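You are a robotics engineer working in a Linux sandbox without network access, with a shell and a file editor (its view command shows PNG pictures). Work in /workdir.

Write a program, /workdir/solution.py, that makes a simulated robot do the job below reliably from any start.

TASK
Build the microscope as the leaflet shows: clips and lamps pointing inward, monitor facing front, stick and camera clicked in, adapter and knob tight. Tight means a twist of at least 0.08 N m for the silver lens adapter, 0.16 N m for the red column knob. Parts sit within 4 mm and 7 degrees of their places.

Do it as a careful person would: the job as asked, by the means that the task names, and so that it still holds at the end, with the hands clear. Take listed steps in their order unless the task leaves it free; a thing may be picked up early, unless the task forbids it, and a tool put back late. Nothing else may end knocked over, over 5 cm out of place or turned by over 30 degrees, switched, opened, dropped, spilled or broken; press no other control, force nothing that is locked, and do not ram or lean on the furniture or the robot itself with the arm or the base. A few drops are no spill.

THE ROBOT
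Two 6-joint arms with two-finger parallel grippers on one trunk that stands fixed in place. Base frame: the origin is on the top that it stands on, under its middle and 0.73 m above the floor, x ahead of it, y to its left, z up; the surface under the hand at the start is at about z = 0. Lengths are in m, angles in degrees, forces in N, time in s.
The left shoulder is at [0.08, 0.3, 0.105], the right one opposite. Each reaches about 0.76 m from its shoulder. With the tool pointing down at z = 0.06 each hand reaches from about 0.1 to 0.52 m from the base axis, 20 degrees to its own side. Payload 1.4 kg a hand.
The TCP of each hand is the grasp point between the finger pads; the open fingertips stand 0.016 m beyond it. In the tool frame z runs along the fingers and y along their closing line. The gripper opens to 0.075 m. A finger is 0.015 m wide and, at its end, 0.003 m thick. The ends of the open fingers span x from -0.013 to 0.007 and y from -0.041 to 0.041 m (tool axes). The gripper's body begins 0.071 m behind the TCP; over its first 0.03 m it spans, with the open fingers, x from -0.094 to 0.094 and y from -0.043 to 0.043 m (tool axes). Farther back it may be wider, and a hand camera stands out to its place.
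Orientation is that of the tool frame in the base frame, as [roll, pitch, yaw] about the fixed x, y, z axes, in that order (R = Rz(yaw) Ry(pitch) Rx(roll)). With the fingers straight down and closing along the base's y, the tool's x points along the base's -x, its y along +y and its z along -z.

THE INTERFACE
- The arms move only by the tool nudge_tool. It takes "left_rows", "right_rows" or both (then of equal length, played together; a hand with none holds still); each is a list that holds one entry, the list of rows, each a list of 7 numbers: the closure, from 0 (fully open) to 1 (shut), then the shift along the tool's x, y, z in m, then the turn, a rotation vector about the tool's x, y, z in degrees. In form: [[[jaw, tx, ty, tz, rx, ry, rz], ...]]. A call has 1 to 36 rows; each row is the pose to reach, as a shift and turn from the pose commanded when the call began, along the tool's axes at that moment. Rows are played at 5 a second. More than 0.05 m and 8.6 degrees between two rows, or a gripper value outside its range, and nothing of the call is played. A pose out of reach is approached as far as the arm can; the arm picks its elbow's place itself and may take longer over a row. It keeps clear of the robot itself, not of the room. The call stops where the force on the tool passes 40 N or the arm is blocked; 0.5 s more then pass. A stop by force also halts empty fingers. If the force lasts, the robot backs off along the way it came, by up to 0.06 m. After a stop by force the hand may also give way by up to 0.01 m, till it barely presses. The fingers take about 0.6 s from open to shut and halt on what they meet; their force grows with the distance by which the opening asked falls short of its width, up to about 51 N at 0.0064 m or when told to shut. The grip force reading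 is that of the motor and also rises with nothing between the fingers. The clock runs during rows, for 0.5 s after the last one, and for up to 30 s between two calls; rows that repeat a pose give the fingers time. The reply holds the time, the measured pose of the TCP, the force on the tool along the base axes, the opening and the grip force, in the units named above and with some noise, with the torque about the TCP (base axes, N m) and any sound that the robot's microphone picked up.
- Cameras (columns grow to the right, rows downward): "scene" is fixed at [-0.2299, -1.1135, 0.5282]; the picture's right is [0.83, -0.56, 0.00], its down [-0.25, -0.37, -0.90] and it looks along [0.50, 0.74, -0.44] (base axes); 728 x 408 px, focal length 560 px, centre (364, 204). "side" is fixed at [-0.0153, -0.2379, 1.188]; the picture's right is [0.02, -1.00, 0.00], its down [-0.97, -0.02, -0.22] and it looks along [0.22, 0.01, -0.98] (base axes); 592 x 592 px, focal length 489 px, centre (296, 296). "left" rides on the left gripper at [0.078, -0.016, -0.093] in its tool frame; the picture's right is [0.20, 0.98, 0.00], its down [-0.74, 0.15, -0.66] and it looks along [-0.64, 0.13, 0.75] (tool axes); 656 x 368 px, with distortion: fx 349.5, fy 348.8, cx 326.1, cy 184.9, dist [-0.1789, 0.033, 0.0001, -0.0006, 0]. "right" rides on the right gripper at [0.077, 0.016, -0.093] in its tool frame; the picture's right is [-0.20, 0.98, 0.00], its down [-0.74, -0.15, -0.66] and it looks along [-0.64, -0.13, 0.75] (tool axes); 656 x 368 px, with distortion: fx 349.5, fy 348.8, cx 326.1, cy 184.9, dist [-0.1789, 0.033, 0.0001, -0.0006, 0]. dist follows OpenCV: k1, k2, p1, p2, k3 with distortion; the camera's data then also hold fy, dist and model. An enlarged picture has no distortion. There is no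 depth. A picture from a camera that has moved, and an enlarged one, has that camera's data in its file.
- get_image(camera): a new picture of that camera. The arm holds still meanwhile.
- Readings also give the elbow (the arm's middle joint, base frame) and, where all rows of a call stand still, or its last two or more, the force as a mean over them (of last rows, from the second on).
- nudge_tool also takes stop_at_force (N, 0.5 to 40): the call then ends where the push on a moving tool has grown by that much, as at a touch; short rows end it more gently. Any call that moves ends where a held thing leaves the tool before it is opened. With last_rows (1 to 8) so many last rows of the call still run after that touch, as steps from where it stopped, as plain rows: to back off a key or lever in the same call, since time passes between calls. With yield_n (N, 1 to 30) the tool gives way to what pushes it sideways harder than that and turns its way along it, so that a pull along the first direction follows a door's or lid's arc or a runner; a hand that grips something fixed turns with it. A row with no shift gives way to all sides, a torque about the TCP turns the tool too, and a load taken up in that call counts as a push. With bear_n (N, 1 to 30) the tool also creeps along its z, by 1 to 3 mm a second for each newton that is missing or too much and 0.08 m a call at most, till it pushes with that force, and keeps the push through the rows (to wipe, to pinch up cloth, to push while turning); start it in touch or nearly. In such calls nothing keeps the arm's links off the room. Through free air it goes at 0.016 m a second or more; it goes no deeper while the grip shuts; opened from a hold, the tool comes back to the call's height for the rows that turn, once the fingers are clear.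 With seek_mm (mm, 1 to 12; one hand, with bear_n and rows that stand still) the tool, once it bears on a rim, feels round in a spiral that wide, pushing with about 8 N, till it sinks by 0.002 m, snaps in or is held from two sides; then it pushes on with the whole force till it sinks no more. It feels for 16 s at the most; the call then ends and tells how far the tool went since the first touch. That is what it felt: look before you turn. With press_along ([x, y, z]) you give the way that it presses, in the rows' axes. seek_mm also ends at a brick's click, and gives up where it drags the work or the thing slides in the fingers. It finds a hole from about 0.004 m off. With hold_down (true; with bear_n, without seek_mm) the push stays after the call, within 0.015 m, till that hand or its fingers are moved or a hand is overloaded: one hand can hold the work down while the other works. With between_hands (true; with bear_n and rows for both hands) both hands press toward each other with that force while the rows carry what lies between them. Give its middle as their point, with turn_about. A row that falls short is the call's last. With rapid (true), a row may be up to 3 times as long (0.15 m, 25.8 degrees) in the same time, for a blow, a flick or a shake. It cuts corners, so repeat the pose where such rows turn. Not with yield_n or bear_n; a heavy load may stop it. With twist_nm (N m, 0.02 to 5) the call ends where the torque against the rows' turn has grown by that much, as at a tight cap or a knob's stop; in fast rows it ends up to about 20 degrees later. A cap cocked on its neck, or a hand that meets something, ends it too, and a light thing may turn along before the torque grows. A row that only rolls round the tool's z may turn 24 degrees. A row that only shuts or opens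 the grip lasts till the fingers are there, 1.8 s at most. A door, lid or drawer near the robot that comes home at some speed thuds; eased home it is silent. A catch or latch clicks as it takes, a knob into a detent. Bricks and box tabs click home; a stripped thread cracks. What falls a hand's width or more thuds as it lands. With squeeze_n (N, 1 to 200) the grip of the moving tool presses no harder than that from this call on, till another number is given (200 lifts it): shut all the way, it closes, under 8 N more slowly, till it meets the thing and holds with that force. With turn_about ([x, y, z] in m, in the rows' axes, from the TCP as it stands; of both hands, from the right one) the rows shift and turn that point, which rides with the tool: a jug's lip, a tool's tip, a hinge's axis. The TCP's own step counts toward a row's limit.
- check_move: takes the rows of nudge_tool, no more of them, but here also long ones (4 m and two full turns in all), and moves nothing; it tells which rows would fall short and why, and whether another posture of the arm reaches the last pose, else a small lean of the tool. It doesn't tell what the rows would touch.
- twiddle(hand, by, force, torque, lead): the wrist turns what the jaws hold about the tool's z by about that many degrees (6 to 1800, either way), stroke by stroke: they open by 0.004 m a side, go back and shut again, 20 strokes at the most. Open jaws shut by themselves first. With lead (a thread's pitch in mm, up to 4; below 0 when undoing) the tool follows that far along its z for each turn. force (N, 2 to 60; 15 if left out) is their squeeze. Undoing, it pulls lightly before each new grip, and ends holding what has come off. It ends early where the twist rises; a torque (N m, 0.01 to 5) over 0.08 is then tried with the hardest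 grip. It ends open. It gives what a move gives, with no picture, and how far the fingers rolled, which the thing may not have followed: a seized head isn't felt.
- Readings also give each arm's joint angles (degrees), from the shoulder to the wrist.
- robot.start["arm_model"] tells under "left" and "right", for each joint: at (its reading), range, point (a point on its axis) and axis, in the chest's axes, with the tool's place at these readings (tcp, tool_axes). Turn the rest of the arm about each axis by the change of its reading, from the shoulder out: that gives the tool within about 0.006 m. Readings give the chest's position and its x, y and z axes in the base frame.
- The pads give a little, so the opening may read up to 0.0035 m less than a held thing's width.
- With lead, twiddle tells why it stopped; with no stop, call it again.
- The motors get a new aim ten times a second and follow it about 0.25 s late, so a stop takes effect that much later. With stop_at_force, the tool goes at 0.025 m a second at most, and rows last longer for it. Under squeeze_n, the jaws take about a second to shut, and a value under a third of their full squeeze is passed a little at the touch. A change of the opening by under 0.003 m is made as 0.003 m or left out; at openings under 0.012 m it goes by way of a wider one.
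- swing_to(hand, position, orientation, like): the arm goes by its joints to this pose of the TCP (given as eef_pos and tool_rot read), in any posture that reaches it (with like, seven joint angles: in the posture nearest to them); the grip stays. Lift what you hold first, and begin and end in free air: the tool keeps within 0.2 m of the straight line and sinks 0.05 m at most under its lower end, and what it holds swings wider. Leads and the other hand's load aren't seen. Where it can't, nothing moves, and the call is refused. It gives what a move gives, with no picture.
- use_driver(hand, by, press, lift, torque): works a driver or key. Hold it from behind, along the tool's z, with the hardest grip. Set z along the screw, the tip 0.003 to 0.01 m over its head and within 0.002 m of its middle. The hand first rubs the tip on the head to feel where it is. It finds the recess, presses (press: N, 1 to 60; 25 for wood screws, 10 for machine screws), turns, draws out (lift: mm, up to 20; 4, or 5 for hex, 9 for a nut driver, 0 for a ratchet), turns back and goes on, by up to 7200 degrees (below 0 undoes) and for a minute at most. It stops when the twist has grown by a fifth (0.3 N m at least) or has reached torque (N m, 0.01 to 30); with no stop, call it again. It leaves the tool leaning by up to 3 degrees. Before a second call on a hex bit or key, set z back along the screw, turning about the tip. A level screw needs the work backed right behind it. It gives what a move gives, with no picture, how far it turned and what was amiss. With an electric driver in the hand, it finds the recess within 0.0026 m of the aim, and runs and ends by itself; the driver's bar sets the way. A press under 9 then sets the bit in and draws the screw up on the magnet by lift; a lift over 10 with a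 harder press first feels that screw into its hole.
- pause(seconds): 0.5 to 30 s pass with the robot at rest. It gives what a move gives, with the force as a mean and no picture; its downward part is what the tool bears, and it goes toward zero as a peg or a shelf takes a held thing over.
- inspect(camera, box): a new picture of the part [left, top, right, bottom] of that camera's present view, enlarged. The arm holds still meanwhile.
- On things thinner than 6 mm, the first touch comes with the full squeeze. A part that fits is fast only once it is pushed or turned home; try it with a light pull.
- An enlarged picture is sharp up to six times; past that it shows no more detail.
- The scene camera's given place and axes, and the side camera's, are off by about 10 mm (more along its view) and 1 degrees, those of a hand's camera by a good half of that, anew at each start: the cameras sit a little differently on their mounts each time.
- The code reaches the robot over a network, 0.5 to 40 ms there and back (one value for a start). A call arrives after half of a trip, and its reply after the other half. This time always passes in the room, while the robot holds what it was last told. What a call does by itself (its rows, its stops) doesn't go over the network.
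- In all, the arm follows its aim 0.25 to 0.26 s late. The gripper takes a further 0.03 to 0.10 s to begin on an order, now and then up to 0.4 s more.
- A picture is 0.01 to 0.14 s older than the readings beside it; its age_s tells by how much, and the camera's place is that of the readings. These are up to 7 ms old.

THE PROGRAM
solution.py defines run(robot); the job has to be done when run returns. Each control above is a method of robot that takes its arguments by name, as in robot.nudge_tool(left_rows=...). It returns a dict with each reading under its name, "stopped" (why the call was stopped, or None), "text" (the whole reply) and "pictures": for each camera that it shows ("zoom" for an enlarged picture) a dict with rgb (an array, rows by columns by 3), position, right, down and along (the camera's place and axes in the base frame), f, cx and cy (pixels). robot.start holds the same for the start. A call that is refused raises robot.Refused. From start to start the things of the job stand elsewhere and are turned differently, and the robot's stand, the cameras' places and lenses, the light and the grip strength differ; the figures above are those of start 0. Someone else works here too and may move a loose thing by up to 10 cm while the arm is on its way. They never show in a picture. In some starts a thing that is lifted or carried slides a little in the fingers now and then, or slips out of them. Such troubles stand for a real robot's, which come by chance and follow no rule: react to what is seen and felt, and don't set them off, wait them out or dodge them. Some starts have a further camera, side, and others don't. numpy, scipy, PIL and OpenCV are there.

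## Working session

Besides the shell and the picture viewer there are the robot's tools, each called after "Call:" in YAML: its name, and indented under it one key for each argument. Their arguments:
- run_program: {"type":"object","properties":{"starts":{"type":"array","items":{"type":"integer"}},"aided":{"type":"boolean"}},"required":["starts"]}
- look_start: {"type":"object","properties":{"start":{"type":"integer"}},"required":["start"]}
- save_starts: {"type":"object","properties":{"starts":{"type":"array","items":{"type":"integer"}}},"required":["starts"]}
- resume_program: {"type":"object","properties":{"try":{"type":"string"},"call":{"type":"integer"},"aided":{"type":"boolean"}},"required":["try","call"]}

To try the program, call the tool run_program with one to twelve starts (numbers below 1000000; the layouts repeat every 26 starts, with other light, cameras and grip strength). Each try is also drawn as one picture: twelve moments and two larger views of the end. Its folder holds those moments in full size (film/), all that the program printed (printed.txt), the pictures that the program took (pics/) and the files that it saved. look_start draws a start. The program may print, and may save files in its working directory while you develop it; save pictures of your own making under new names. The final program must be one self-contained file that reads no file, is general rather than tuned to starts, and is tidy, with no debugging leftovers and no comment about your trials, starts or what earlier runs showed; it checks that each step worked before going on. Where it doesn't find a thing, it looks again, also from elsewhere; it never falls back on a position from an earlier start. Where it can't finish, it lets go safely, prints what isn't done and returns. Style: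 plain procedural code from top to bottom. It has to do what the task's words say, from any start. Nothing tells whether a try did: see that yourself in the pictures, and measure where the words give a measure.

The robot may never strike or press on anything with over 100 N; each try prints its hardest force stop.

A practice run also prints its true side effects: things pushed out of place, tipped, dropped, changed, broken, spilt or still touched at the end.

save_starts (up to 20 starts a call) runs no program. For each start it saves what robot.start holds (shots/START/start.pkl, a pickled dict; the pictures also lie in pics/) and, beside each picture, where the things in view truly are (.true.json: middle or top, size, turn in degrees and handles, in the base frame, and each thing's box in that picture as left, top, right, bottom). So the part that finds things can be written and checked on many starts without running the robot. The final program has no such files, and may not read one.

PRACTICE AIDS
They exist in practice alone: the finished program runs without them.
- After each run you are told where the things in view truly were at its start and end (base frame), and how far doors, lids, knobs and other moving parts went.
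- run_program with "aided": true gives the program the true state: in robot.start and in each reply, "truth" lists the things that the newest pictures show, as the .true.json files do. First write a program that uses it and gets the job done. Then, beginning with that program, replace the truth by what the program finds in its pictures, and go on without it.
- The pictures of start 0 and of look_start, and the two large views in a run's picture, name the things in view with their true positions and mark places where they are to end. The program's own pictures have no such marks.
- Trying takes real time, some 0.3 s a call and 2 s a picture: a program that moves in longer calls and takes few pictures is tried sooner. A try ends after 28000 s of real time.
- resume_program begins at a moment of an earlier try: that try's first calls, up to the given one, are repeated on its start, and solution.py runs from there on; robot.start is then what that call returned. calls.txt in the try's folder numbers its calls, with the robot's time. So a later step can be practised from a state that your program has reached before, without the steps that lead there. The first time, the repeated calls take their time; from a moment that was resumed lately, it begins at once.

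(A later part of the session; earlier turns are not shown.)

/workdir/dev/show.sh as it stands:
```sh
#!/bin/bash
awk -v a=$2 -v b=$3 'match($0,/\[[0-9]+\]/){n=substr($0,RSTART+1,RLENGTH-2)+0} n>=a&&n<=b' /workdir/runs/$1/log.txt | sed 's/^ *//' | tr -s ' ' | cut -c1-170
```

Call:
run_program:
  starts: [12,13,14,16,17,19,47,37]
  aided: true

```text
start 12: the program ran to its end; ended at 2398 s after 1293 calls; force stops 2, the hardest at 47 N; side effects: none; picture: runs/034_start12/film.png
truly, at the start (base frame, m): blue stage plate middle [0.237, -0.126, 0.005], turned -109.0 degrees; stage clip middle [0.117, -0.008, 0.007], turned -98.0 degrees; spot lamp middle [0.33, -0.011, 0.051], turned 5.0 degrees; stage clip middle [0.159, -0.023, 0.007], turned -93.0 degrees; spot lamp middle [0.335, -0.071, 0.051], turned 5.0 degrees; long column sleeve middle [0.395, -0.196, 0.039], turned -116.0 degrees; short column sleeve middle [0.397, -0.141, 0.023], turned -76.0 degrees; focus arm middle [0.167, -0.509, 0.014], turned -89.0 degrees; zoom lens middle [0.112, -0.583, 0.046], turned -67.0 degrees; grey monitor bracket middle [0.435, -0.548, 0.011], turned -108.0 degrees; small monitor middle [0.376, -0.717, 0.045], turned -112.0 degrees; red memory stick middle [0.33, -0.129, 0.031], turned -85.0 degrees; silver lens adapter middle [0.211, -0.702, 0.012], turned -86.0 degrees; blue camera middle [0.266, -0.598, 0.021], turned -109.0 degrees; red column knob middle [0.289, -0.715, 0.009], turned -83.0 degrees; white dock middle [0.36, 0.295, 0.026], turned -90.0 degrees
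truly, at the end (base frame, m): blue stage plate middle [0.243, -0.318, 0.025], turned 90.0 degrees; stage clip middle [0.243, -0.353, 0.037], turned 89.0 degrees; spot lamp middle [0.243, -0.389, 0.053], turned 91.0 degrees; stage clip middle [0.232, -0.273, 0.037], turned 172.0 degrees; spot lamp middle [0.263, -0.278, 0.035], turned -102.0 degrees; long column sleeve middle [0.336, -0.318, 0.059], turned -90.0 degrees; short column sleeve middle [0.336, -0.318, 0.149], turned -90.0 degrees; focus arm middle [0.286, -0.319, 0.111], turned -89.0 degrees; zoom lens middle [0.243, -0.32, 0.112], turned -10.0 degrees; grey monitor bracket middle [0.335, -0.383, 0.182], turned -90.0 degrees; small monitor middle [0.335, -0.412, 0.216], turned -90.0 degrees; red memory stick middle [0.319, -0.257, 0.033], turned 89.0 degrees; silver lens adapter middle [0.242, -0.32, 0.165], turned -173.0 degrees; blue camera middle [0.413, -0.616, 0.021], turned -44.0 degrees; red column knob middle [0.336, -0.318, 0.198], turned -74.0 degrees; wooden monitor holder middle [0.374, -0.714, 0.009], turned -113.0 degrees
base [ 265.03 -320.99    0.      0.      0.     -0.11]
[688] turned second clip
[690] >> Straightening the second clip: there is no room to take it.
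[693] >> Straightening the second clip: there is no room to take it.
[696] >> Straightening the second clip: there is no room to take it.
[699] >> Straightening the second clip: there is no room to take it.
[702] >> Straightening the second clip: there is no room to take it.
[705] >> Straightening the second clip: there is no room to take it.
[708] >> Straightening the second clip: there is no room to take it.
[725] >> Straightening the first clip: the hand does not get to its place.
[1122] >> Fitting the monitor: the hand does not get to its place.
[1173] >> Straightening the second clip: there is no room to take it.
[1175] >> Straightening the second clip: there is no room to take it.
[1181] >> Straightening the second clip: there is no room to take it.
[1188] >> Straightening the second clip: there is no room to take it.
[1194] >> Straightening the second clip: there is no room to take it.
[1196] >> Straightening the second clip: there is no room to take it.
[1198] >> Straightening the second clip: there is no room to take it.
[1200] >> Straightening the second clip: there is no room to take it.
[1218] turned first clip
[1232] >> Straightening the first clip: the hand does not get to its place.
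[1253] turned first clip
[1260] >> Straightening the first clip: the arm was stopped on its way.
[1271] >> Straightening the first clip: the arm was stopped on its way.
[1290] turned first clip
[1292] >> The microscope is built.
real s 3761 in calls 3269 cpu 381 MB 554

start 13: the program ran to its end; ended at 1704 s after 942 calls; force stops 0; side effects: none; picture: runs/034_start13/film.png
truly, at the start (base frame, m): blue stage plate middle [0.157, -0.139, 0.005], turned -63.0 degrees; stage clip middle [0.057, -0.091, 0.007], turned -65.0 degrees; spot lamp middle [0.334, -0.056, 0.051], turned -3.0 degrees; stage clip middle [0.184, -0.012, 0.007], turned -96.0 degrees; spot lamp middle [0.331, -0.116, 0.051], turned -3.0 degrees; long column sleeve middle [0.418, -0.194, 0.039], turned -98.0 degrees; short column sleeve middle [0.424, -0.061, 0.023], turned -122.0 degrees; focus arm middle [0.219, -0.476, 0.014], turned -95.0 degrees; zoom lens middle [0.144, -0.572, 0.046], turned -56.0 degrees; grey monitor bracket middle [0.407, -0.47, 0.011], turned -97.0 degrees; small monitor middle [0.472, -0.734, 0.045], turned -111.0 degrees; red memory stick middle [0.318, -0.173, 0.031], turned -93.0 degrees; silver lens adapter middle [0.122, -0.688, 0.012], turned -56.0 degrees; blue camera middle [0.304, -0.585, 0.021], turned -114.0 degrees; red column knob middle [0.272, -0.697, 0.009], turned -51.0 degrees; white dock middle [0.36, 0.295, 0.026], turned -90.0 degrees
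truly, at the end (base frame, m): blue stage plate middle [0.242, -0.32, 0.025], turned 90.0 degrees; stage clip middle [0.242, -0.353, 0.037], turned 89.0 degrees; spot lamp middle [0.242, -0.389, 0.053], turned 90.0 degrees; stage clip middle [0.241, -0.287, 0.037], turned -92.0 degrees; spot lamp middle [0.242, -0.251, 0.053], turned -90.0 degrees; long column sleeve middle [0.335, -0.32, 0.059], turned 180.0 degrees; short column sleeve middle [0.335, -0.32, 0.149], turned 180.0 degrees; focus arm middle [0.285, -0.32, 0.111], turned -90.0 degrees; zoom lens middle [0.241, -0.32, 0.112], turned 90.0 degrees; grey monitor bracket middle [0.333, -0.384, 0.183], turned -91.0 degrees; small monitor middle [0.332, -0.413, 0.217], turned -91.0 degrees; red memory stick middle [0.319, -0.258, 0.033], turned -91.0 degrees; silver lens adapter middle [0.24, -0.32, 0.164], turned -175.0 degrees; blue camera middle [0.239, -0.32, 0.189], turned -155.0 degrees; red column knob middle [0.335, -0.32, 0.197], turned -74.0 degrees; white dock middle [0.36, 0.445, 0.026], turned -90.0 degrees
base [ 265.45 -321.19    0.      0.      0.      0.38]
[410] >> Fitting the adapter: the adapter is not where it was.
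[418] found again adapter [  85. -738.    0.   -0.   -0.    0.] err=[ 1.7 -2.7  0.1] tilt=[-0.  0.] yaw=0.0
[591] turned first clip
[940] >> The microscope is built.
real s 3141 in calls 2830 cpu 200 MB 492

start 14: the program ran to its end; ended at 1767 s after 990 calls; force stops 0; side effects: none; picture: runs/034_start14/film.png
truly, at the start (base frame, m): blue stage plate middle [0.189, -0.1, 0.005], turned -83.0 degrees; stage clip middle [0.079, -0.069, 0.007], turned -111.0 degrees; spot lamp middle [0.329, -0.044, 0.051], turned -14.0 degrees; stage clip middle [0.306, 0.025, 0.007], turned -90.0 degrees; spot lamp middle [0.315, -0.102, 0.051], turned -14.0 degrees; long column sleeve middle [0.391, -0.136, 0.039], turned -82.0 degrees; short column sleeve middle [0.403, -0.069, 0.023], turned -75.0 degrees; focus arm middle [0.275, -0.484, 0.014], turned -97.0 degrees; zoom lens middle [0.097, -0.578, 0.046], turned -65.0 degrees; grey monitor bracket middle [0.447, -0.538, 0.011], turned -103.0 degrees; small monitor middle [0.503, -0.718, 0.045], turned -118.0 degrees; red memory stick middle [0.29, -0.156, 0.031], turned -104.0 degrees; silver lens adapter middle [0.205, -0.649, 0.012], turned -68.0 degrees; blue camera middle [0.25, -0.569, 0.021], turned -100.0 degrees; red column knob middle [0.372, -0.659, 0.009], turned -99.0 degrees; white dock middle [0.36, 0.295, 0.026], turned -90.0 degrees
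truly, at the end (base frame, m): blue stage plate middle [0.243, -0.318, 0.025], turned 93.0 degrees; stage clip middle [0.242, -0.284, 0.037], turned -88.0 degrees; spot lamp middle [0.247, -0.387, 0.053], turned 91.0 degrees; stage clip middle [0.245, -0.352, 0.037], turned 92.0 degrees; spot lamp middle [0.24, -0.248, 0.053], turned -89.0 degrees; long column sleeve middle [0.336, -0.314, 0.059], turned -178.0 degrees; short column sleeve middle [0.336, -0.314, 0.149], turned -88.0 degrees; focus arm middle [0.287, -0.316, 0.111], turned -88.0 degrees; zoom lens middle [0.243, -0.318, 0.112], turned -63.0 degrees; grey monitor bracket middle [0.337, -0.379, 0.182], turned -89.0 degrees; small monitor middle [0.337, -0.407, 0.217], turned -89.0 degrees; red memory stick middle [0.318, -0.253, 0.033], turned -89.0 degrees; silver lens adapter middle [0.242, -0.318, 0.164], turned 31.0 degrees; blue camera middle [0.241, -0.319, 0.189], turned -80.0 degrees; red column knob middle [0.336, -0.314, 0.198], turned -71.0 degrees; white dock middle [0.36, 0.445, 0.026], turned -90.0 degrees
base [ 265.45 -320.62    0.      0.      0.      0.22]
[946] >> Fitting the monitor: the hand does not get to its place.
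[988] >> The microscope is built.
real s 3112 in calls 2789 cpu 210 MB 482

start 16: the program ran to its end; ended at 1748 s after 1047 calls; force stops 0; side effects: none; picture: runs/034_start16/film.png
truly, at the start (base frame, m): blue stage plate middle [0.115, -0.123, 0.005], turned -89.0 degrees; stage clip middle [0.162, -0.014, 0.007], turned -69.0 degrees; spot lamp middle [0.333, -0.042, 0.051], turned 4.0 degrees; stage clip middle [0.175, -0.096, 0.007], turned -71.0 degrees; spot lamp middle [0.337, -0.102, 0.051], turned 4.0 degrees; long column sleeve middle [0.4, -0.124, 0.039], turned -97.0 degrees; short column sleeve middle [0.404, -0.05, 0.023], turned -92.0 degrees; focus arm middle [0.188, -0.494, 0.014], turned -114.0 degrees; zoom lens middle [0.121, -0.599, 0.046], turned -123.0 degrees; grey monitor bracket middle [0.434, -0.441, 0.011], turned -112.0 degrees; small monitor middle [0.49, -0.609, 0.045], turned -99.0 degrees; red memory stick middle [0.33, -0.161, 0.031], turned -86.0 degrees; silver lens adapter middle [0.158, -0.693, 0.012], turned -90.0 degrees; blue camera middle [0.232, -0.609, 0.021], turned -62.0 degrees; red column knob middle [0.333, -0.547, 0.009], turned -128.0 degrees; white dock middle [0.36, 0.295, 0.026], turned -90.0 degrees
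truly, at the end (base frame, m): blue stage plate middle [0.241, -0.321, 0.025], turned 90.0 degrees; stage clip middle [0.241, -0.354, 0.037], turned 93.0 degrees; spot lamp middle [0.242, -0.389, 0.053], turned 89.0 degrees; stage clip middle [0.241, -0.287, 0.037], turned -92.0 degrees; spot lamp middle [0.242, -0.251, 0.053], turned -90.0 degrees; long column sleeve middle [0.335, -0.32, 0.059], turned -90.0 degrees; short column sleeve middle [0.335, -0.32, 0.15], turned 179.0 degrees; focus arm middle [0.285, -0.32, 0.111], turned -90.0 degrees; zoom lens middle [0.242, -0.32, 0.112], turned 168.0 degrees; grey monitor bracket middle [0.333, -0.385, 0.182], turned -91.0 degrees; small monitor middle [0.332, -0.413, 0.217], turned -91.0 degrees; red memory stick middle [0.318, -0.258, 0.033], turned 89.0 degrees; silver lens adapter middle [0.241, -0.321, 0.164], turned -32.0 degrees; blue camera middle [0.24, -0.321, 0.189], turned 122.0 degrees; red column knob middle [0.335, -0.32, 0.198], turned 6.0 degrees; white dock middle [0.36, 0.445, 0.026], turned -90.0 degrees
base [ 264.62 -319.42    0.      0.      0.     -0.13]
[715] >> Fitting the knob: the hand does not get to its place.
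[725] found again knob [ 331. -546.   -0.    0.   -0.   -0.] err=[-2.   0.6 -0.1] tilt=[-0. -0.] yaw=0.0
[1001] >> Fitting the monitor: the hand does not get to its place.
[1045] >> The microscope is built.
real s 3135 in calls 2841 cpu 174 MB 491

start 17: the program ran to its end; ended at 974 s after 498 calls; force stops 0; side effects: none; picture: runs/034_start17/film.png
truly, at the start (base frame, m): blue stage plate middle [0.141, -0.105, 0.005], turned -111.0 degrees; stage clip middle [0.303, 0.026, 0.007], turned -125.0 degrees; spot lamp middle [0.308, -0.048, 0.051], turned 1.0 degrees; stage clip middle [0.235, -0.098, 0.007], turned -59.0 degrees; spot lamp middle [0.309, -0.108, 0.051], turned 1.0 degrees; long column sleeve middle [0.371, -0.155, 0.039], turned -108.0 degrees; short column sleeve middle [0.385, -0.069, 0.023], turned -100.0 degrees; focus arm middle [0.206, -0.527, 0.014], turned -93.0 degrees; zoom lens middle [0.154, -0.605, 0.046], turned -68.0 degrees; grey monitor bracket middle [0.395, -0.564, 0.011], turned -90.0 degrees; small monitor middle [0.477, -0.604, 0.045], turned -105.0 degrees; red memory stick middle [0.3, -0.166, 0.031], turned -89.0 degrees; silver lens adapter middle [0.238, -0.714, 0.012], turned -127.0 degrees; blue camera middle [0.33, -0.504, 0.021], turned -84.0 degrees; red column knob middle [0.233, -0.651, 0.009], turned -122.0 degrees; white dock middle [0.36, 0.295, 0.026], turned -90.0 degrees
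truly, at the end (base frame, m): blue stage plate middle [0.24, -0.32, 0.025], turned 89.0 degrees; stage clip middle [0.24, -0.354, 0.037], turned 89.0 degrees; spot lamp middle [0.24, -0.389, 0.053], turned 88.0 degrees; stage clip middle [0.239, -0.286, 0.037], turned -92.0 degrees; spot lamp middle [0.24, -0.251, 0.053], turned -92.0 degrees; long column sleeve middle [0.333, -0.32, 0.059], turned -90.0 degrees; short column sleeve middle [0.385, -0.069, 0.023], turned -100.0 degrees; focus arm middle [0.283, -0.32, 0.111], turned -90.0 degrees; zoom lens middle [0.239, -0.32, 0.112], turned 27.0 degrees; grey monitor bracket middle [0.395, -0.564, 0.011], turned -90.0 degrees; small monitor middle [0.477, -0.604, 0.045], turned -105.0 degrees; red memory stick middle [0.317, -0.258, 0.033], turned -91.0 degrees; silver lens adapter middle [0.448, -0.073, 0.018], turned -130.0 degrees; blue camera middle [0.33, -0.504, 0.021], turned -84.0 degrees; red column knob middle [0.233, -0.651, 0.009], turned -122.0 degrees; white dock middle [0.36, 0.445, 0.026], turned -90.0 degrees
base [ 264.94 -320.26    0.      0.      0.      0.08]
[468] >> Fitting the adapter: the adapter is not between the fingers.
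[489] found again adapter [ 120. -257.   47.  -51.  -48.   83.] err=[-327.8 -183.6   41.4] tilt=[-51.1  -0.1] yaw=0.0
[489] >> Fitting the adapter: no grasp leads the adapter to its seat.
[490] >> Fitting the adapter: no grasp leads the adapter to its seat.
[491] >> Fitting the adapter: no grasp leads the adapter to its seat.
[492] >> Fitting the adapter: no grasp leads the adapter to its seat.
[493] >> Fitting the adapter: no grasp leads the adapter to its seat.
[494] >> Fitting the adapter: no grasp leads the adapter to its seat.
[495] >> Fitting the adapter: no grasp leads the adapter to its seat.
[496] >> Stopped: the adapter could not be fitted. Not fitted: adapter, camera, short sleeve, bracket, knob, monitor.
real s 1478 in calls 1184 cpu 190 MB 460

start 19: the program ran to its end; ended at 1801 s after 1011 calls; force stops 0; side effects: none; picture: runs/034_start19/film.png
truly, at the start (base frame, m): blue stage plate middle [0.171, -0.135, 0.005], turned -99.0 degrees; stage clip middle [0.182, -0.005, 0.007], turned -120.0 degrees; spot lamp middle [0.337, -0.024, 0.051], turned -15.0 degrees; stage clip middle [0.276, 0.046, 0.007], turned -104.0 degrees; spot lamp middle [0.322, -0.082, 0.051], turned -15.0 degrees; long column sleeve middle [0.396, -0.218, 0.039], turned -95.0 degrees; short column sleeve middle [0.392, -0.063, 0.023], turned -92.0 degrees; focus arm middle [0.248, -0.513, 0.014], turned -85.0 degrees; zoom lens middle [0.112, -0.504, 0.046], turned -79.0 degrees; grey monitor bracket middle [0.444, -0.459, 0.011], turned -75.0 degrees; small monitor middle [0.506, -0.649, 0.045], turned -77.0 degrees; red memory stick middle [0.297, -0.135, 0.031], turned -105.0 degrees; silver lens adapter middle [0.323, -0.6, 0.012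], turned -95.0 degrees; blue camera middle [0.243, -0.604, 0.021], turned -94.0 degrees; red column knob middle [0.396, -0.667, 0.009], turned -114.0 degrees; white dock middle [0.36, 0.295, 0.026], turned -90.0 degrees
truly, at the end (base frame, m): blue stage plate middle [0.241, -0.32, 0.025], turned 90.0 degrees; stage clip middle [0.241, -0.286, 0.037], turned -94.0 degrees; spot lamp middle [0.241, -0.389, 0.053], turned 90.0 degrees; stage clip middle [0.241, -0.354, 0.037], turned 90.0 degrees; spot lamp middle [0.241, -0.251, 0.053], turned -90.0 degrees; long column sleeve middle [0.335, -0.32, 0.059], turned -90.0 degrees; short column sleeve middle [0.335, -0.32, 0.149], turned -90.0 degrees; focus arm middle [0.285, -0.32, 0.111], turned -90.0 degrees; zoom lens middle [0.241, -0.32, 0.112], turned 107.0 degrees; grey monitor bracket middle [0.333, -0.385, 0.182], turned -91.0 degrees; small monitor middle [0.332, -0.413, 0.217], turned -91.0 degrees; red memory stick middle [0.318, -0.258, 0.033], turned -91.0 degrees; silver lens adapter middle [0.24, -0.321, 0.164], turned -157.0 degrees; red column knob middle [0.335, -0.32, 0.198], turned -74.0 degrees; white dock middle [0.36, 0.445, 0.026], turned -90.0 degrees; white dock middle [0.36, 0.395, 0.026], turned -90.0 degrees
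base [ 266.21 -320.18    0.      0.      0.      0.01]
[179] >> Fitting the clip: the first clip is not where it was.
[187] found again first clip [ 333.   84.   -0.    0.   -0. -115.] err=[ 1.2  0.6 -0.2] tilt=[-0.  0.] yaw=-4.8
[1009] >> The microscope is built.
real s 3242 in calls 2917 cpu 221 MB 524

start 47: the program ran to its end; ended at 1794 s after 1079 calls; force stops 0; side effects: none; picture: runs/034_start47/film.png
truly, at the start (base frame, m): blue stage plate middle [0.164, 0.024, 0.005], turned -89.0 degrees; stage clip middle [0.269, 0.124, 0.007], turned -108.0 degrees; spot lamp middle [0.39, 0.235, 0.051], turned -15.0 degrees; stage clip middle [0.276, 0.236, 0.007], turned -69.0 degrees; spot lamp middle [0.375, 0.177, 0.051], turned -15.0 degrees; long column sleeve middle [0.451, 0.062, 0.039], turned -125.0 degrees; short column sleeve middle [0.45, 0.16, 0.023], turned -96.0 degrees; focus arm middle [0.253, -0.237, 0.014], turned -81.0 degrees; zoom lens middle [0.165, -0.325, 0.046], turned -126.0 degrees; grey monitor bracket middle [0.508, -0.238, 0.011], turned -65.0 degrees; small monitor middle [0.409, -0.451, 0.045], turned -87.0 degrees; red memory stick middle [0.35, 0.124, 0.031], turned -105.0 degrees; silver lens adapter middle [0.244, -0.37, 0.012], turned -128.0 degrees; blue camera middle [0.378, -0.315, 0.021], turned -115.0 degrees; red column knob middle [0.309, -0.447, 0.009], turned -112.0 degrees; black divider middle [0.397, 0.402, 0.036], turned 0.0 degrees
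truly, at the end (base frame, m): blue stage plate middle [0.29, -0.069, 0.025], turned -91.0 degrees; stage clip middle [0.29, -0.103, 0.037], turned 90.0 degrees; spot lamp middle [0.289, -0.139, 0.053], turned 89.0 degrees; stage clip middle [0.292, -0.036, 0.037], turned -88.0 degrees; spot lamp middle [0.291, 0.0, 0.053], turned -91.0 degrees; long column sleeve middle [0.384, -0.071, 0.059], turned -91.0 degrees; short column sleeve middle [0.383, -0.071, 0.149], turned 179.0 degrees; focus arm middle [0.334, -0.07, 0.111], turned -91.0 degrees; zoom lens middle [0.29, -0.069, 0.112], turned 169.0 degrees; grey monitor bracket middle [0.381, -0.135, 0.183], turned -92.0 degrees; small monitor middle [0.379, -0.164, 0.217], turned -92.0 degrees; red memory stick middle [0.368, -0.009, 0.033], turned -91.0 degrees; silver lens adapter middle [0.288, -0.07, 0.164], turned -34.0 degrees; blue camera middle [0.288, -0.07, 0.189], turned 33.0 degrees; red column knob middle [0.383, -0.071, 0.198], turned 17.0 degrees; red scrap tray middle [0.2, -0.73, 0.012], turned -90.0 degrees
base [314.57 -69.76   0.     0.     0.    -0.2 ]
[1051] turned second clip
[1075] turned first clip
[1078] >> The microscope is built.
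real s 3288 in calls 3023 cpu 159 MB 478

start 37: the program ran to its end; ended at 1718 s after 867 calls; force stops 0; side effects: none; picture: runs/034_start37/film.png
truly, at the start (base frame, m): blue stage plate middle [0.238, -0.124, 0.005], turned -86.0 degrees; stage clip middle [0.119, -0.006, 0.007], turned -117.0 degrees; spot lamp middle [0.35, -0.046, 0.051], turned 16.0 degrees; stage clip middle [0.277, -0.018, 0.007], turned -84.0 degrees; spot lamp middle [0.366, -0.104, 0.051], turned 16.0 degrees; long column sleeve middle [0.454, -0.154, 0.039], turned -92.0 degrees; short column sleeve middle [0.434, -0.015, 0.023], turned -117.0 degrees; focus arm middle [0.241, -0.52, 0.014], turned -90.0 degrees; zoom lens middle [0.286, -0.611, 0.046], turned -75.0 degrees; grey monitor bracket middle [0.514, -0.43, 0.011], turned -96.0 degrees; small monitor middle [0.434, -0.752, 0.045], turned -122.0 degrees; red memory stick middle [0.371, -0.163, 0.031], turned -74.0 degrees; silver lens adapter middle [0.172, -0.648, 0.012], turned -127.0 degrees; blue camera middle [0.369, -0.572, 0.021], turned -114.0 degrees; red column knob middle [0.254, -0.717, 0.009], turned -56.0 degrees; white dock middle [0.41, 0.295, 0.026], turned -90.0 degrees
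truly, at the end (base frame, m): blue stage plate middle [0.29, -0.32, 0.025], turned 90.0 degrees; stage clip middle [0.29, -0.287, 0.037], turned -90.0 degrees; spot lamp middle [0.292, -0.39, 0.053], turned 91.0 degrees; stage clip middle [0.292, -0.354, 0.037], turned 85.0 degrees; spot lamp middle [0.29, -0.251, 0.053], turned -88.0 degrees; long column sleeve middle [0.384, -0.319, 0.059], turned -179.0 degrees; short column sleeve middle [0.384, -0.319, 0.149], turned -179.0 degrees; focus arm middle [0.334, -0.32, 0.111], turned -89.0 degrees; zoom lens middle [0.29, -0.32, 0.112], turned -43.0 degrees; grey monitor bracket middle [0.383, -0.384, 0.183], turned -91.0 degrees; small monitor middle [0.434, -0.752, 0.045], turned -122.0 degrees; red memory stick middle [0.367, -0.257, 0.033], turned -89.0 degrees; silver lens adapter middle [0.289, -0.32, 0.164], turned -33.0 degrees; blue camera middle [0.288, -0.32, 0.189], turned -40.0 degrees; red column knob middle [0.384, -0.319, 0.197], turned 18.0 degrees; white dock middle [0.41, 0.445, 0.026], turned -90.0 degrees
base [ 315.56 -320.38    0.      0.      0.      0.36]
[554] turned first clip
[857] >> Fitting the monitor: no grasp leads the monitor to its seat.
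[858] >> Fitting the monitor: no grasp leads the monitor to its seat.
[859] >> Fitting the monitor: no grasp leads the monitor to its seat.
[860] >> Fitting the monitor: no grasp leads the monitor to its seat.
[861] >> Fitting the monitor: no grasp leads the monitor to its seat.
[862] >> Fitting the monitor: no grasp leads the monitor to its seat.
[863] >> Fitting the monitor: no grasp leads the monitor to its seat.
[864] >> Fitting the monitor: no grasp leads the monitor to its seat.
[865] >> Stopped: the monitor could not be fitted. Not fitted: monitor.
real s 3203 in calls 2732 cpu 366 MB 458
```

```bash
cd /workdir; grep -n "=====\|>>" runs/034_start12/log.txt | cut -c1-120 | head -40; sh dev/show.sh 034_start12 245 330 | grep -v "wiped" | head -120
```

```text
62:===== plate 346.5 505
89:===== clip 405.7 582
122:===== clip 447.6 641
159:===== stick 512.9 733
192:===== lamp 556.1 810
222:===== lamp 593.6 873
254:===== long sleeve 636.3 948
288:===== focus arm 710.0 1107
320:===== lens 761.4 1207
350:===== adapter 807.5 1276
453:===== camera 1036.2 1703
514:[690] >> Straightening the second clip: there is no room to take it.
532:[693] >> Straightening the second clip: there is no room to take it.
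550:[696] >> Straightening the second clip: there is no room to take it.
568:[699] >> Straightening the second clip: there is no room to take it.
586:[702] >> Straightening the second clip: there is no room to take it.
604:[705] >> Straightening the second clip: there is no room to take it.
622:[708] >> Straightening the second clip: there is no room to take it.
650:[725] >> Straightening the first clip: the hand does not get to its place.
674:===== short sleeve 1303.2 2211
716:===== bracket 1386.9 2376
764:===== knob 1482.9 2549
895:===== monitor 1843.5 3224
940:[1122] >> Fitting the monitor: the hand does not get to its place.
1003:[1173] >> Straightening the second clip: there is no room to take it.
1020:[1175] >> Straightening the second clip: there is no room to take it.
1040:[1181] >> Straightening the second clip: there is no room to take it.
1060:[1188] >> Straightening the second clip: there is no room to take it.
1080:[1194] >> Straightening the second clip: there is no room to take it.
1097:[1196] >> Straightening the second clip: there is no room to take it.
1114:[1198] >> Straightening the second clip: there is no room to take it.
1131:[1200] >> Straightening the second clip: there is no room to take it.
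1172:[1232] >> Straightening the first clip: the hand does not get to its place.
1213:[1260] >> Straightening the first clip: the arm was stopped on its way.
1246:[1271] >> Straightening the first clip: the arm was stopped on its way.
1297:[1292] >> The microscope is built.
[245] engage True [-1.2 -0.3 -8.3 0.4 0.9 -1.8]
[246] to -1.5 [-0.6 0.2 -0.5 0.4 1. -1.6] [-1.3, 0.2, 4.4]
[247] slide_home True [-1.1 -0.6 -0.5 0.4 1. -1.9]
[251] r base 0.66 d=[0.2 0.8 0.2 0. 0. 0.1] 
[252] r first clip 0.66 d=[-0. 0.2 -0.1 -0.2 0.1 -0.3] err=[0.5 0.1 0.1] tilt=[-0.1 0.1] yaw=1.7
[252] r first clip 0.85 d=[-0. 0.2 -0. -0.2 0.1 -2.2] err=[0.5 0.2 0.1] tilt=[-0.1 0.1] yaw=-0.2
[252] on parent first clip [-0. 0.2 -0. -0.2 0.1 -2.2]
[252] GAP first clip 0.07 err=[ 0.3 -0.6 -0. ] tilt=[0. 0.] yaw=1.9
[252] clear_view right ('second clip',) 0.84
[255] r second clip 0.59 d=[-0.7 -0. 0.5 -0. 0.1 -0.1] err=[ 0.9 -0.7 0.5] tilt=[ 0. -0.1] yaw=0.8
[255] tongue (-0.9, 'err=[ 0.9 -0.6 0.6] tilt=[ 0.1 -0.1] yaw=-0.1')
[255] CLIP second clip -1.0 true err=[ 0.9 -1.3 -0. ] tilt=[0. 0.] yaw=0.9
[255] clear_view right ('first clip',) 0.83
[258] r first clip 0.47 d=[ 0.3 0.1 -0.1 -0. -0. -0. ] err=[ 0.2 -0.2 -0.1] tilt=[-0. -0.] yaw=1.9
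[258] tongue (-2.5, 'err=[ 0.2 -0.2 -0.1] tilt=[-0. -0.] yaw=-0.6')
[258] CLIP first clip -2.5 true err=[ 0.3 -0.6 -0. ] tilt=[0. 0.] yaw=1.9
===== stick 512.9 733
[258] saved before3
[258] PLAN stick 0.18 r+0
[261] r stick 0.40 d=[-3. 4.4 -1.4 0.2 -0.1 -0. ] err=[-0.6 0.1 -0.9] tilt=[-0. -0.1] yaw=0.2
[263] r stick 0.61 d=[-0.4 -0.3 -0.9 0.2 0.1 0.1] err=[-1.1 -0.2 -1.8] tilt=[ 0. -0.2] yaw=0.3
[267] r stick 0.83 d=[ 0. -0.7 0.9 0.2 -0. -0. ] err=[-0.6 -0.9 -1. ] tilt=[ 0.1 -0.4] yaw=0.3
[267] load True [-0.8 -0. -0.9 -0. 0.2 0. ]
[267] close_on r tool [ 328.16 -127.28 43.14] q [ 25. 11. 23. -33. -0. 109.] F [-1.9, -0.3, 0.5] M [-0.01, 0.01, -0.03] open 17.2 t 527.5
[270] r holder 0.35 d=[-3.6 -0. 0.1 -0. 0.1 -1.2] 
[270] r holder 0.00 d=[ 0. -0. -0. -0. -0. -0.] 
[271] r stick 0.61 d=[ 0.2 -0.4 0.5 0.4 -0.1 -0. ] err=[-0.5 -0.3 -0.7] tilt=[ 0.2 -0.6] yaw=0.6
[271] r stick 0.61 d=[ 0.2 -0.5 0.4 0.4 -0.1 -0. ] err=[-0.5 -0.4 -0.8] tilt=[ 0.2 -0.7] yaw=0.6
[271] load True [-1.3 0.2 -1.3 -0.1 0.6 0. ]
[271] saved held3
[273] r stick 0.54 d=[-0. 0.7 -0.4 -0.3 -0. -0. ] err=[ 0.8 -0. -1.3] tilt=[-0.5 -0.8] yaw=-0.0
[273] r stick 0.55 d=[-0. 1. -0. -0.6 -0. -0. ] err=[ 0.7 -0.3 -0.9] tilt=[-0.5 -1.1] yaw=-0.0
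[273] load True [-0.5 -0. -0.9 -0. 0.3 0. ]
[274] r base 0.49 d=[ 0.4 0.5 -0.5 -0.1 0. 0. ] 
[279] r stick 0.66 d=[ 0. 0.3 -0.2 -0. -0. -0. ] err=[-0.6 0.6 -1.2] tilt=[0.3 0. ] yaw=0.1
[279] r stick 0.67 d=[ 0. 0.7 0.4 -0.4 -0.1 -0. ] err=[-0.6 0.2 -0.7] tilt=[ 0.3 -0.3] yaw=0.1
[279] load True [-0.2 0. -0.8 -0. 0.3 0. ]
[280] r base 0.46 d=[-0.1 1.3 -0.6 -0. -0.1 0.1] 
[283] engage True [-0.2 1.1 -5.2 0. 0.3 -1.1]
[284] press 10 r tool [ 316.56 -259.87 48.68] q [ 17. 4. 29. -32. -0. -72.] F [0.1, 0.8, 10.9] M [0.02, -0.1, -0.04] open 17.0 t 550.8
[285] heard: snap
[285] press 14 r tool [ 316.07 -259.05 44.07] q [ 17. 4. 29. -33. -0. -72.] F [-0.7, -1.0, 12.9] M [0.03, -0.15, 0.06] open 17.0 t 552.1
[285] click_in True
[289] r base 0.47 d=[-0.4 1. -0. 0.1 0. 0. ] 
[290] r stick 0.58 d=[-0.1 -0.4 -0.2 -0.2 0. -0.2] err=[-0.1 0.3 -0.1] tilt=[-0. -0.3] yaw=0.7
[290] r stick 0.73 d=[-0.3 -1.2 -1.5 0.2 0.2 -2. ] err=[ 0.1 1. -1.4] tilt=[-0.2 0.1] yaw=-1.0
[290] on parent stick [-0.3 -1.2 -1.5 0.2 0.2 -2. ]
[290] GAP stick 0.64 err=[ 0.2 -1.1 0. ] tilt=[0. 0.] yaw=0.9
===== lamp 556.1 810
[290] saved before4
[290] PLAN first lamp 0.01 r+6
[293] r first lamp 0.62 d=[-4.5 2. -1.8 0.2 0.2 -0.1] err=[-0.9 0. -1.5] tilt=[0.2 0. ] yaw=1.1
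[295] r first lamp 0.74 d=[ 0.9 -0.8 -0.6 0. 0. -0.3] err=[ 0.1 -0.7 -2.1] tilt=[0.2 0. ] yaw=0.8
[299] r first lamp 0.65 d=[ 0.1 -0.4 0.4 0.2 -1.2 -0. ] err=[ 1.1 -0.6 -1.2] tilt=[-0.9 -0.3] yaw=0.9
[299] r first lamp 0.61 d=[ 0.4 -0.3 0.4 0.1 -3.2 -0. ] err=[ 1.4 -0.5 -1.1] tilt=[-2.9 -0.4] yaw=0.9
[299] load True [ 0.1 -0.4 -0.4 -0.2 -1.2 0. ]
[299] close_on r tool [320.83 -72.22 37.23] q [ 38. 23. 7. -34. 3. 33.] F [0.3, 1.7, 2.7] M [-0.03, -0.05, -0.01] open 21.1 t 568.3
[302] r holder 0.56 d=[-3.7 0.6 -1.8 0.1 0.1 -1.6] 
[302] r holder 0.04 d=[-2.4 -1. -1.5 -2.9 -0.3 0.7] 
[303] r first lamp 0.67 d=[ 0.8 -0.2 -0.4 0.1 -0.4 -0. ] err=[ 0.5 -0.5 -1.4] tilt=[-0.9 0. ] yaw=0.8
[303] r first lamp 0.68 d=[ 1. -0.2 -0.6 0.1 -0.7 -0. ] err=[ 0.7 -0.5 -1.6] tilt=[-1.2 -0. ] yaw=0.8
[303] load True [-0.5 -0.2 0. -0.1 -1.6 0. ]
[303] saved held4
[305] r first lamp 0.80 d=[-0.1 0. -0.5 0.1 1.2 -0.1] err=[ 0.4 -1. -0.8] tilt=[-0.4 -1.5] yaw=1.1
[305] load True [-0.6 0. 0.5 -0.1 -0.4 0.1]
[306] r base 0.58 d=[ 0.2 -0.1 0.1 0. -0.1 -0. ] 
[309] r first lamp 0.79 d=[ 0. -0.2 -0.2 0.2 0.2 -0.1] err=[-0.1 -0.5 -0.6] tilt=[-0.3 -0.3] yaw=1.0
[309] load True [-0.7 -0.2 0.7 -0.2 -0.1 0.1]
[310] r base 0.55 d=[-0. 0.5 -0.2 0. -0. 0.1] 
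[313] engage True [-1.4 -2.4 -5.5 -0.5 -0.2 -1.4]
[314] to -1.5 [-0.2 -1.9 -0.5 -0.3 -0.7 -1.4] [-1.7, 0.8, 0.6]
[315] slide_home True [-0.4 -2.3 -0.7 -0.4 -0.7 -1.4]
[319] r base 0.59 d=[-0.2 0.4 0.2 -0. -0. 0.1] 
[320] r first lamp 0.66 d=[ 0.4 -0.3 0.1 -0.2 0.1 -0.3] err=[-0.9 -0.4 0.3] tilt=[ 0.2 -0. ] yaw=1.7
[320] r first lamp 0.74 d=[ 0.8 -0.5 -0.5 -0.4 0.2 -1.6] err=[-1. -0.8 -0.3] tilt=[ 0.4 -0.1] yaw=0.4
[320] on parent first lamp [ 0.4 -0.3 0.1 -0.2 0.1 -0.3]
[320] GAP first lamp 0.16 err=[-0.2 -0.4 -0. ] tilt=[0. 0.] yaw=1.9
===== lamp 593.6 873
[320] saved before5
[320] PLAN second lamp 0.00 r+0
[322] r second lamp 0.52 d=[-5.1 1.5 -1.8 0. 0.2 0. ] err=[-1.9 0.3 -1.7] tilt=[0.2 0.2] yaw=1.2
[324] r second lamp 0.70 d=[ 0.4 0.3 -0.4 0.1 -0. -0.2] err=[-1.5 0.6 -2.1] tilt=[0.2 0.1] yaw=1.0
```

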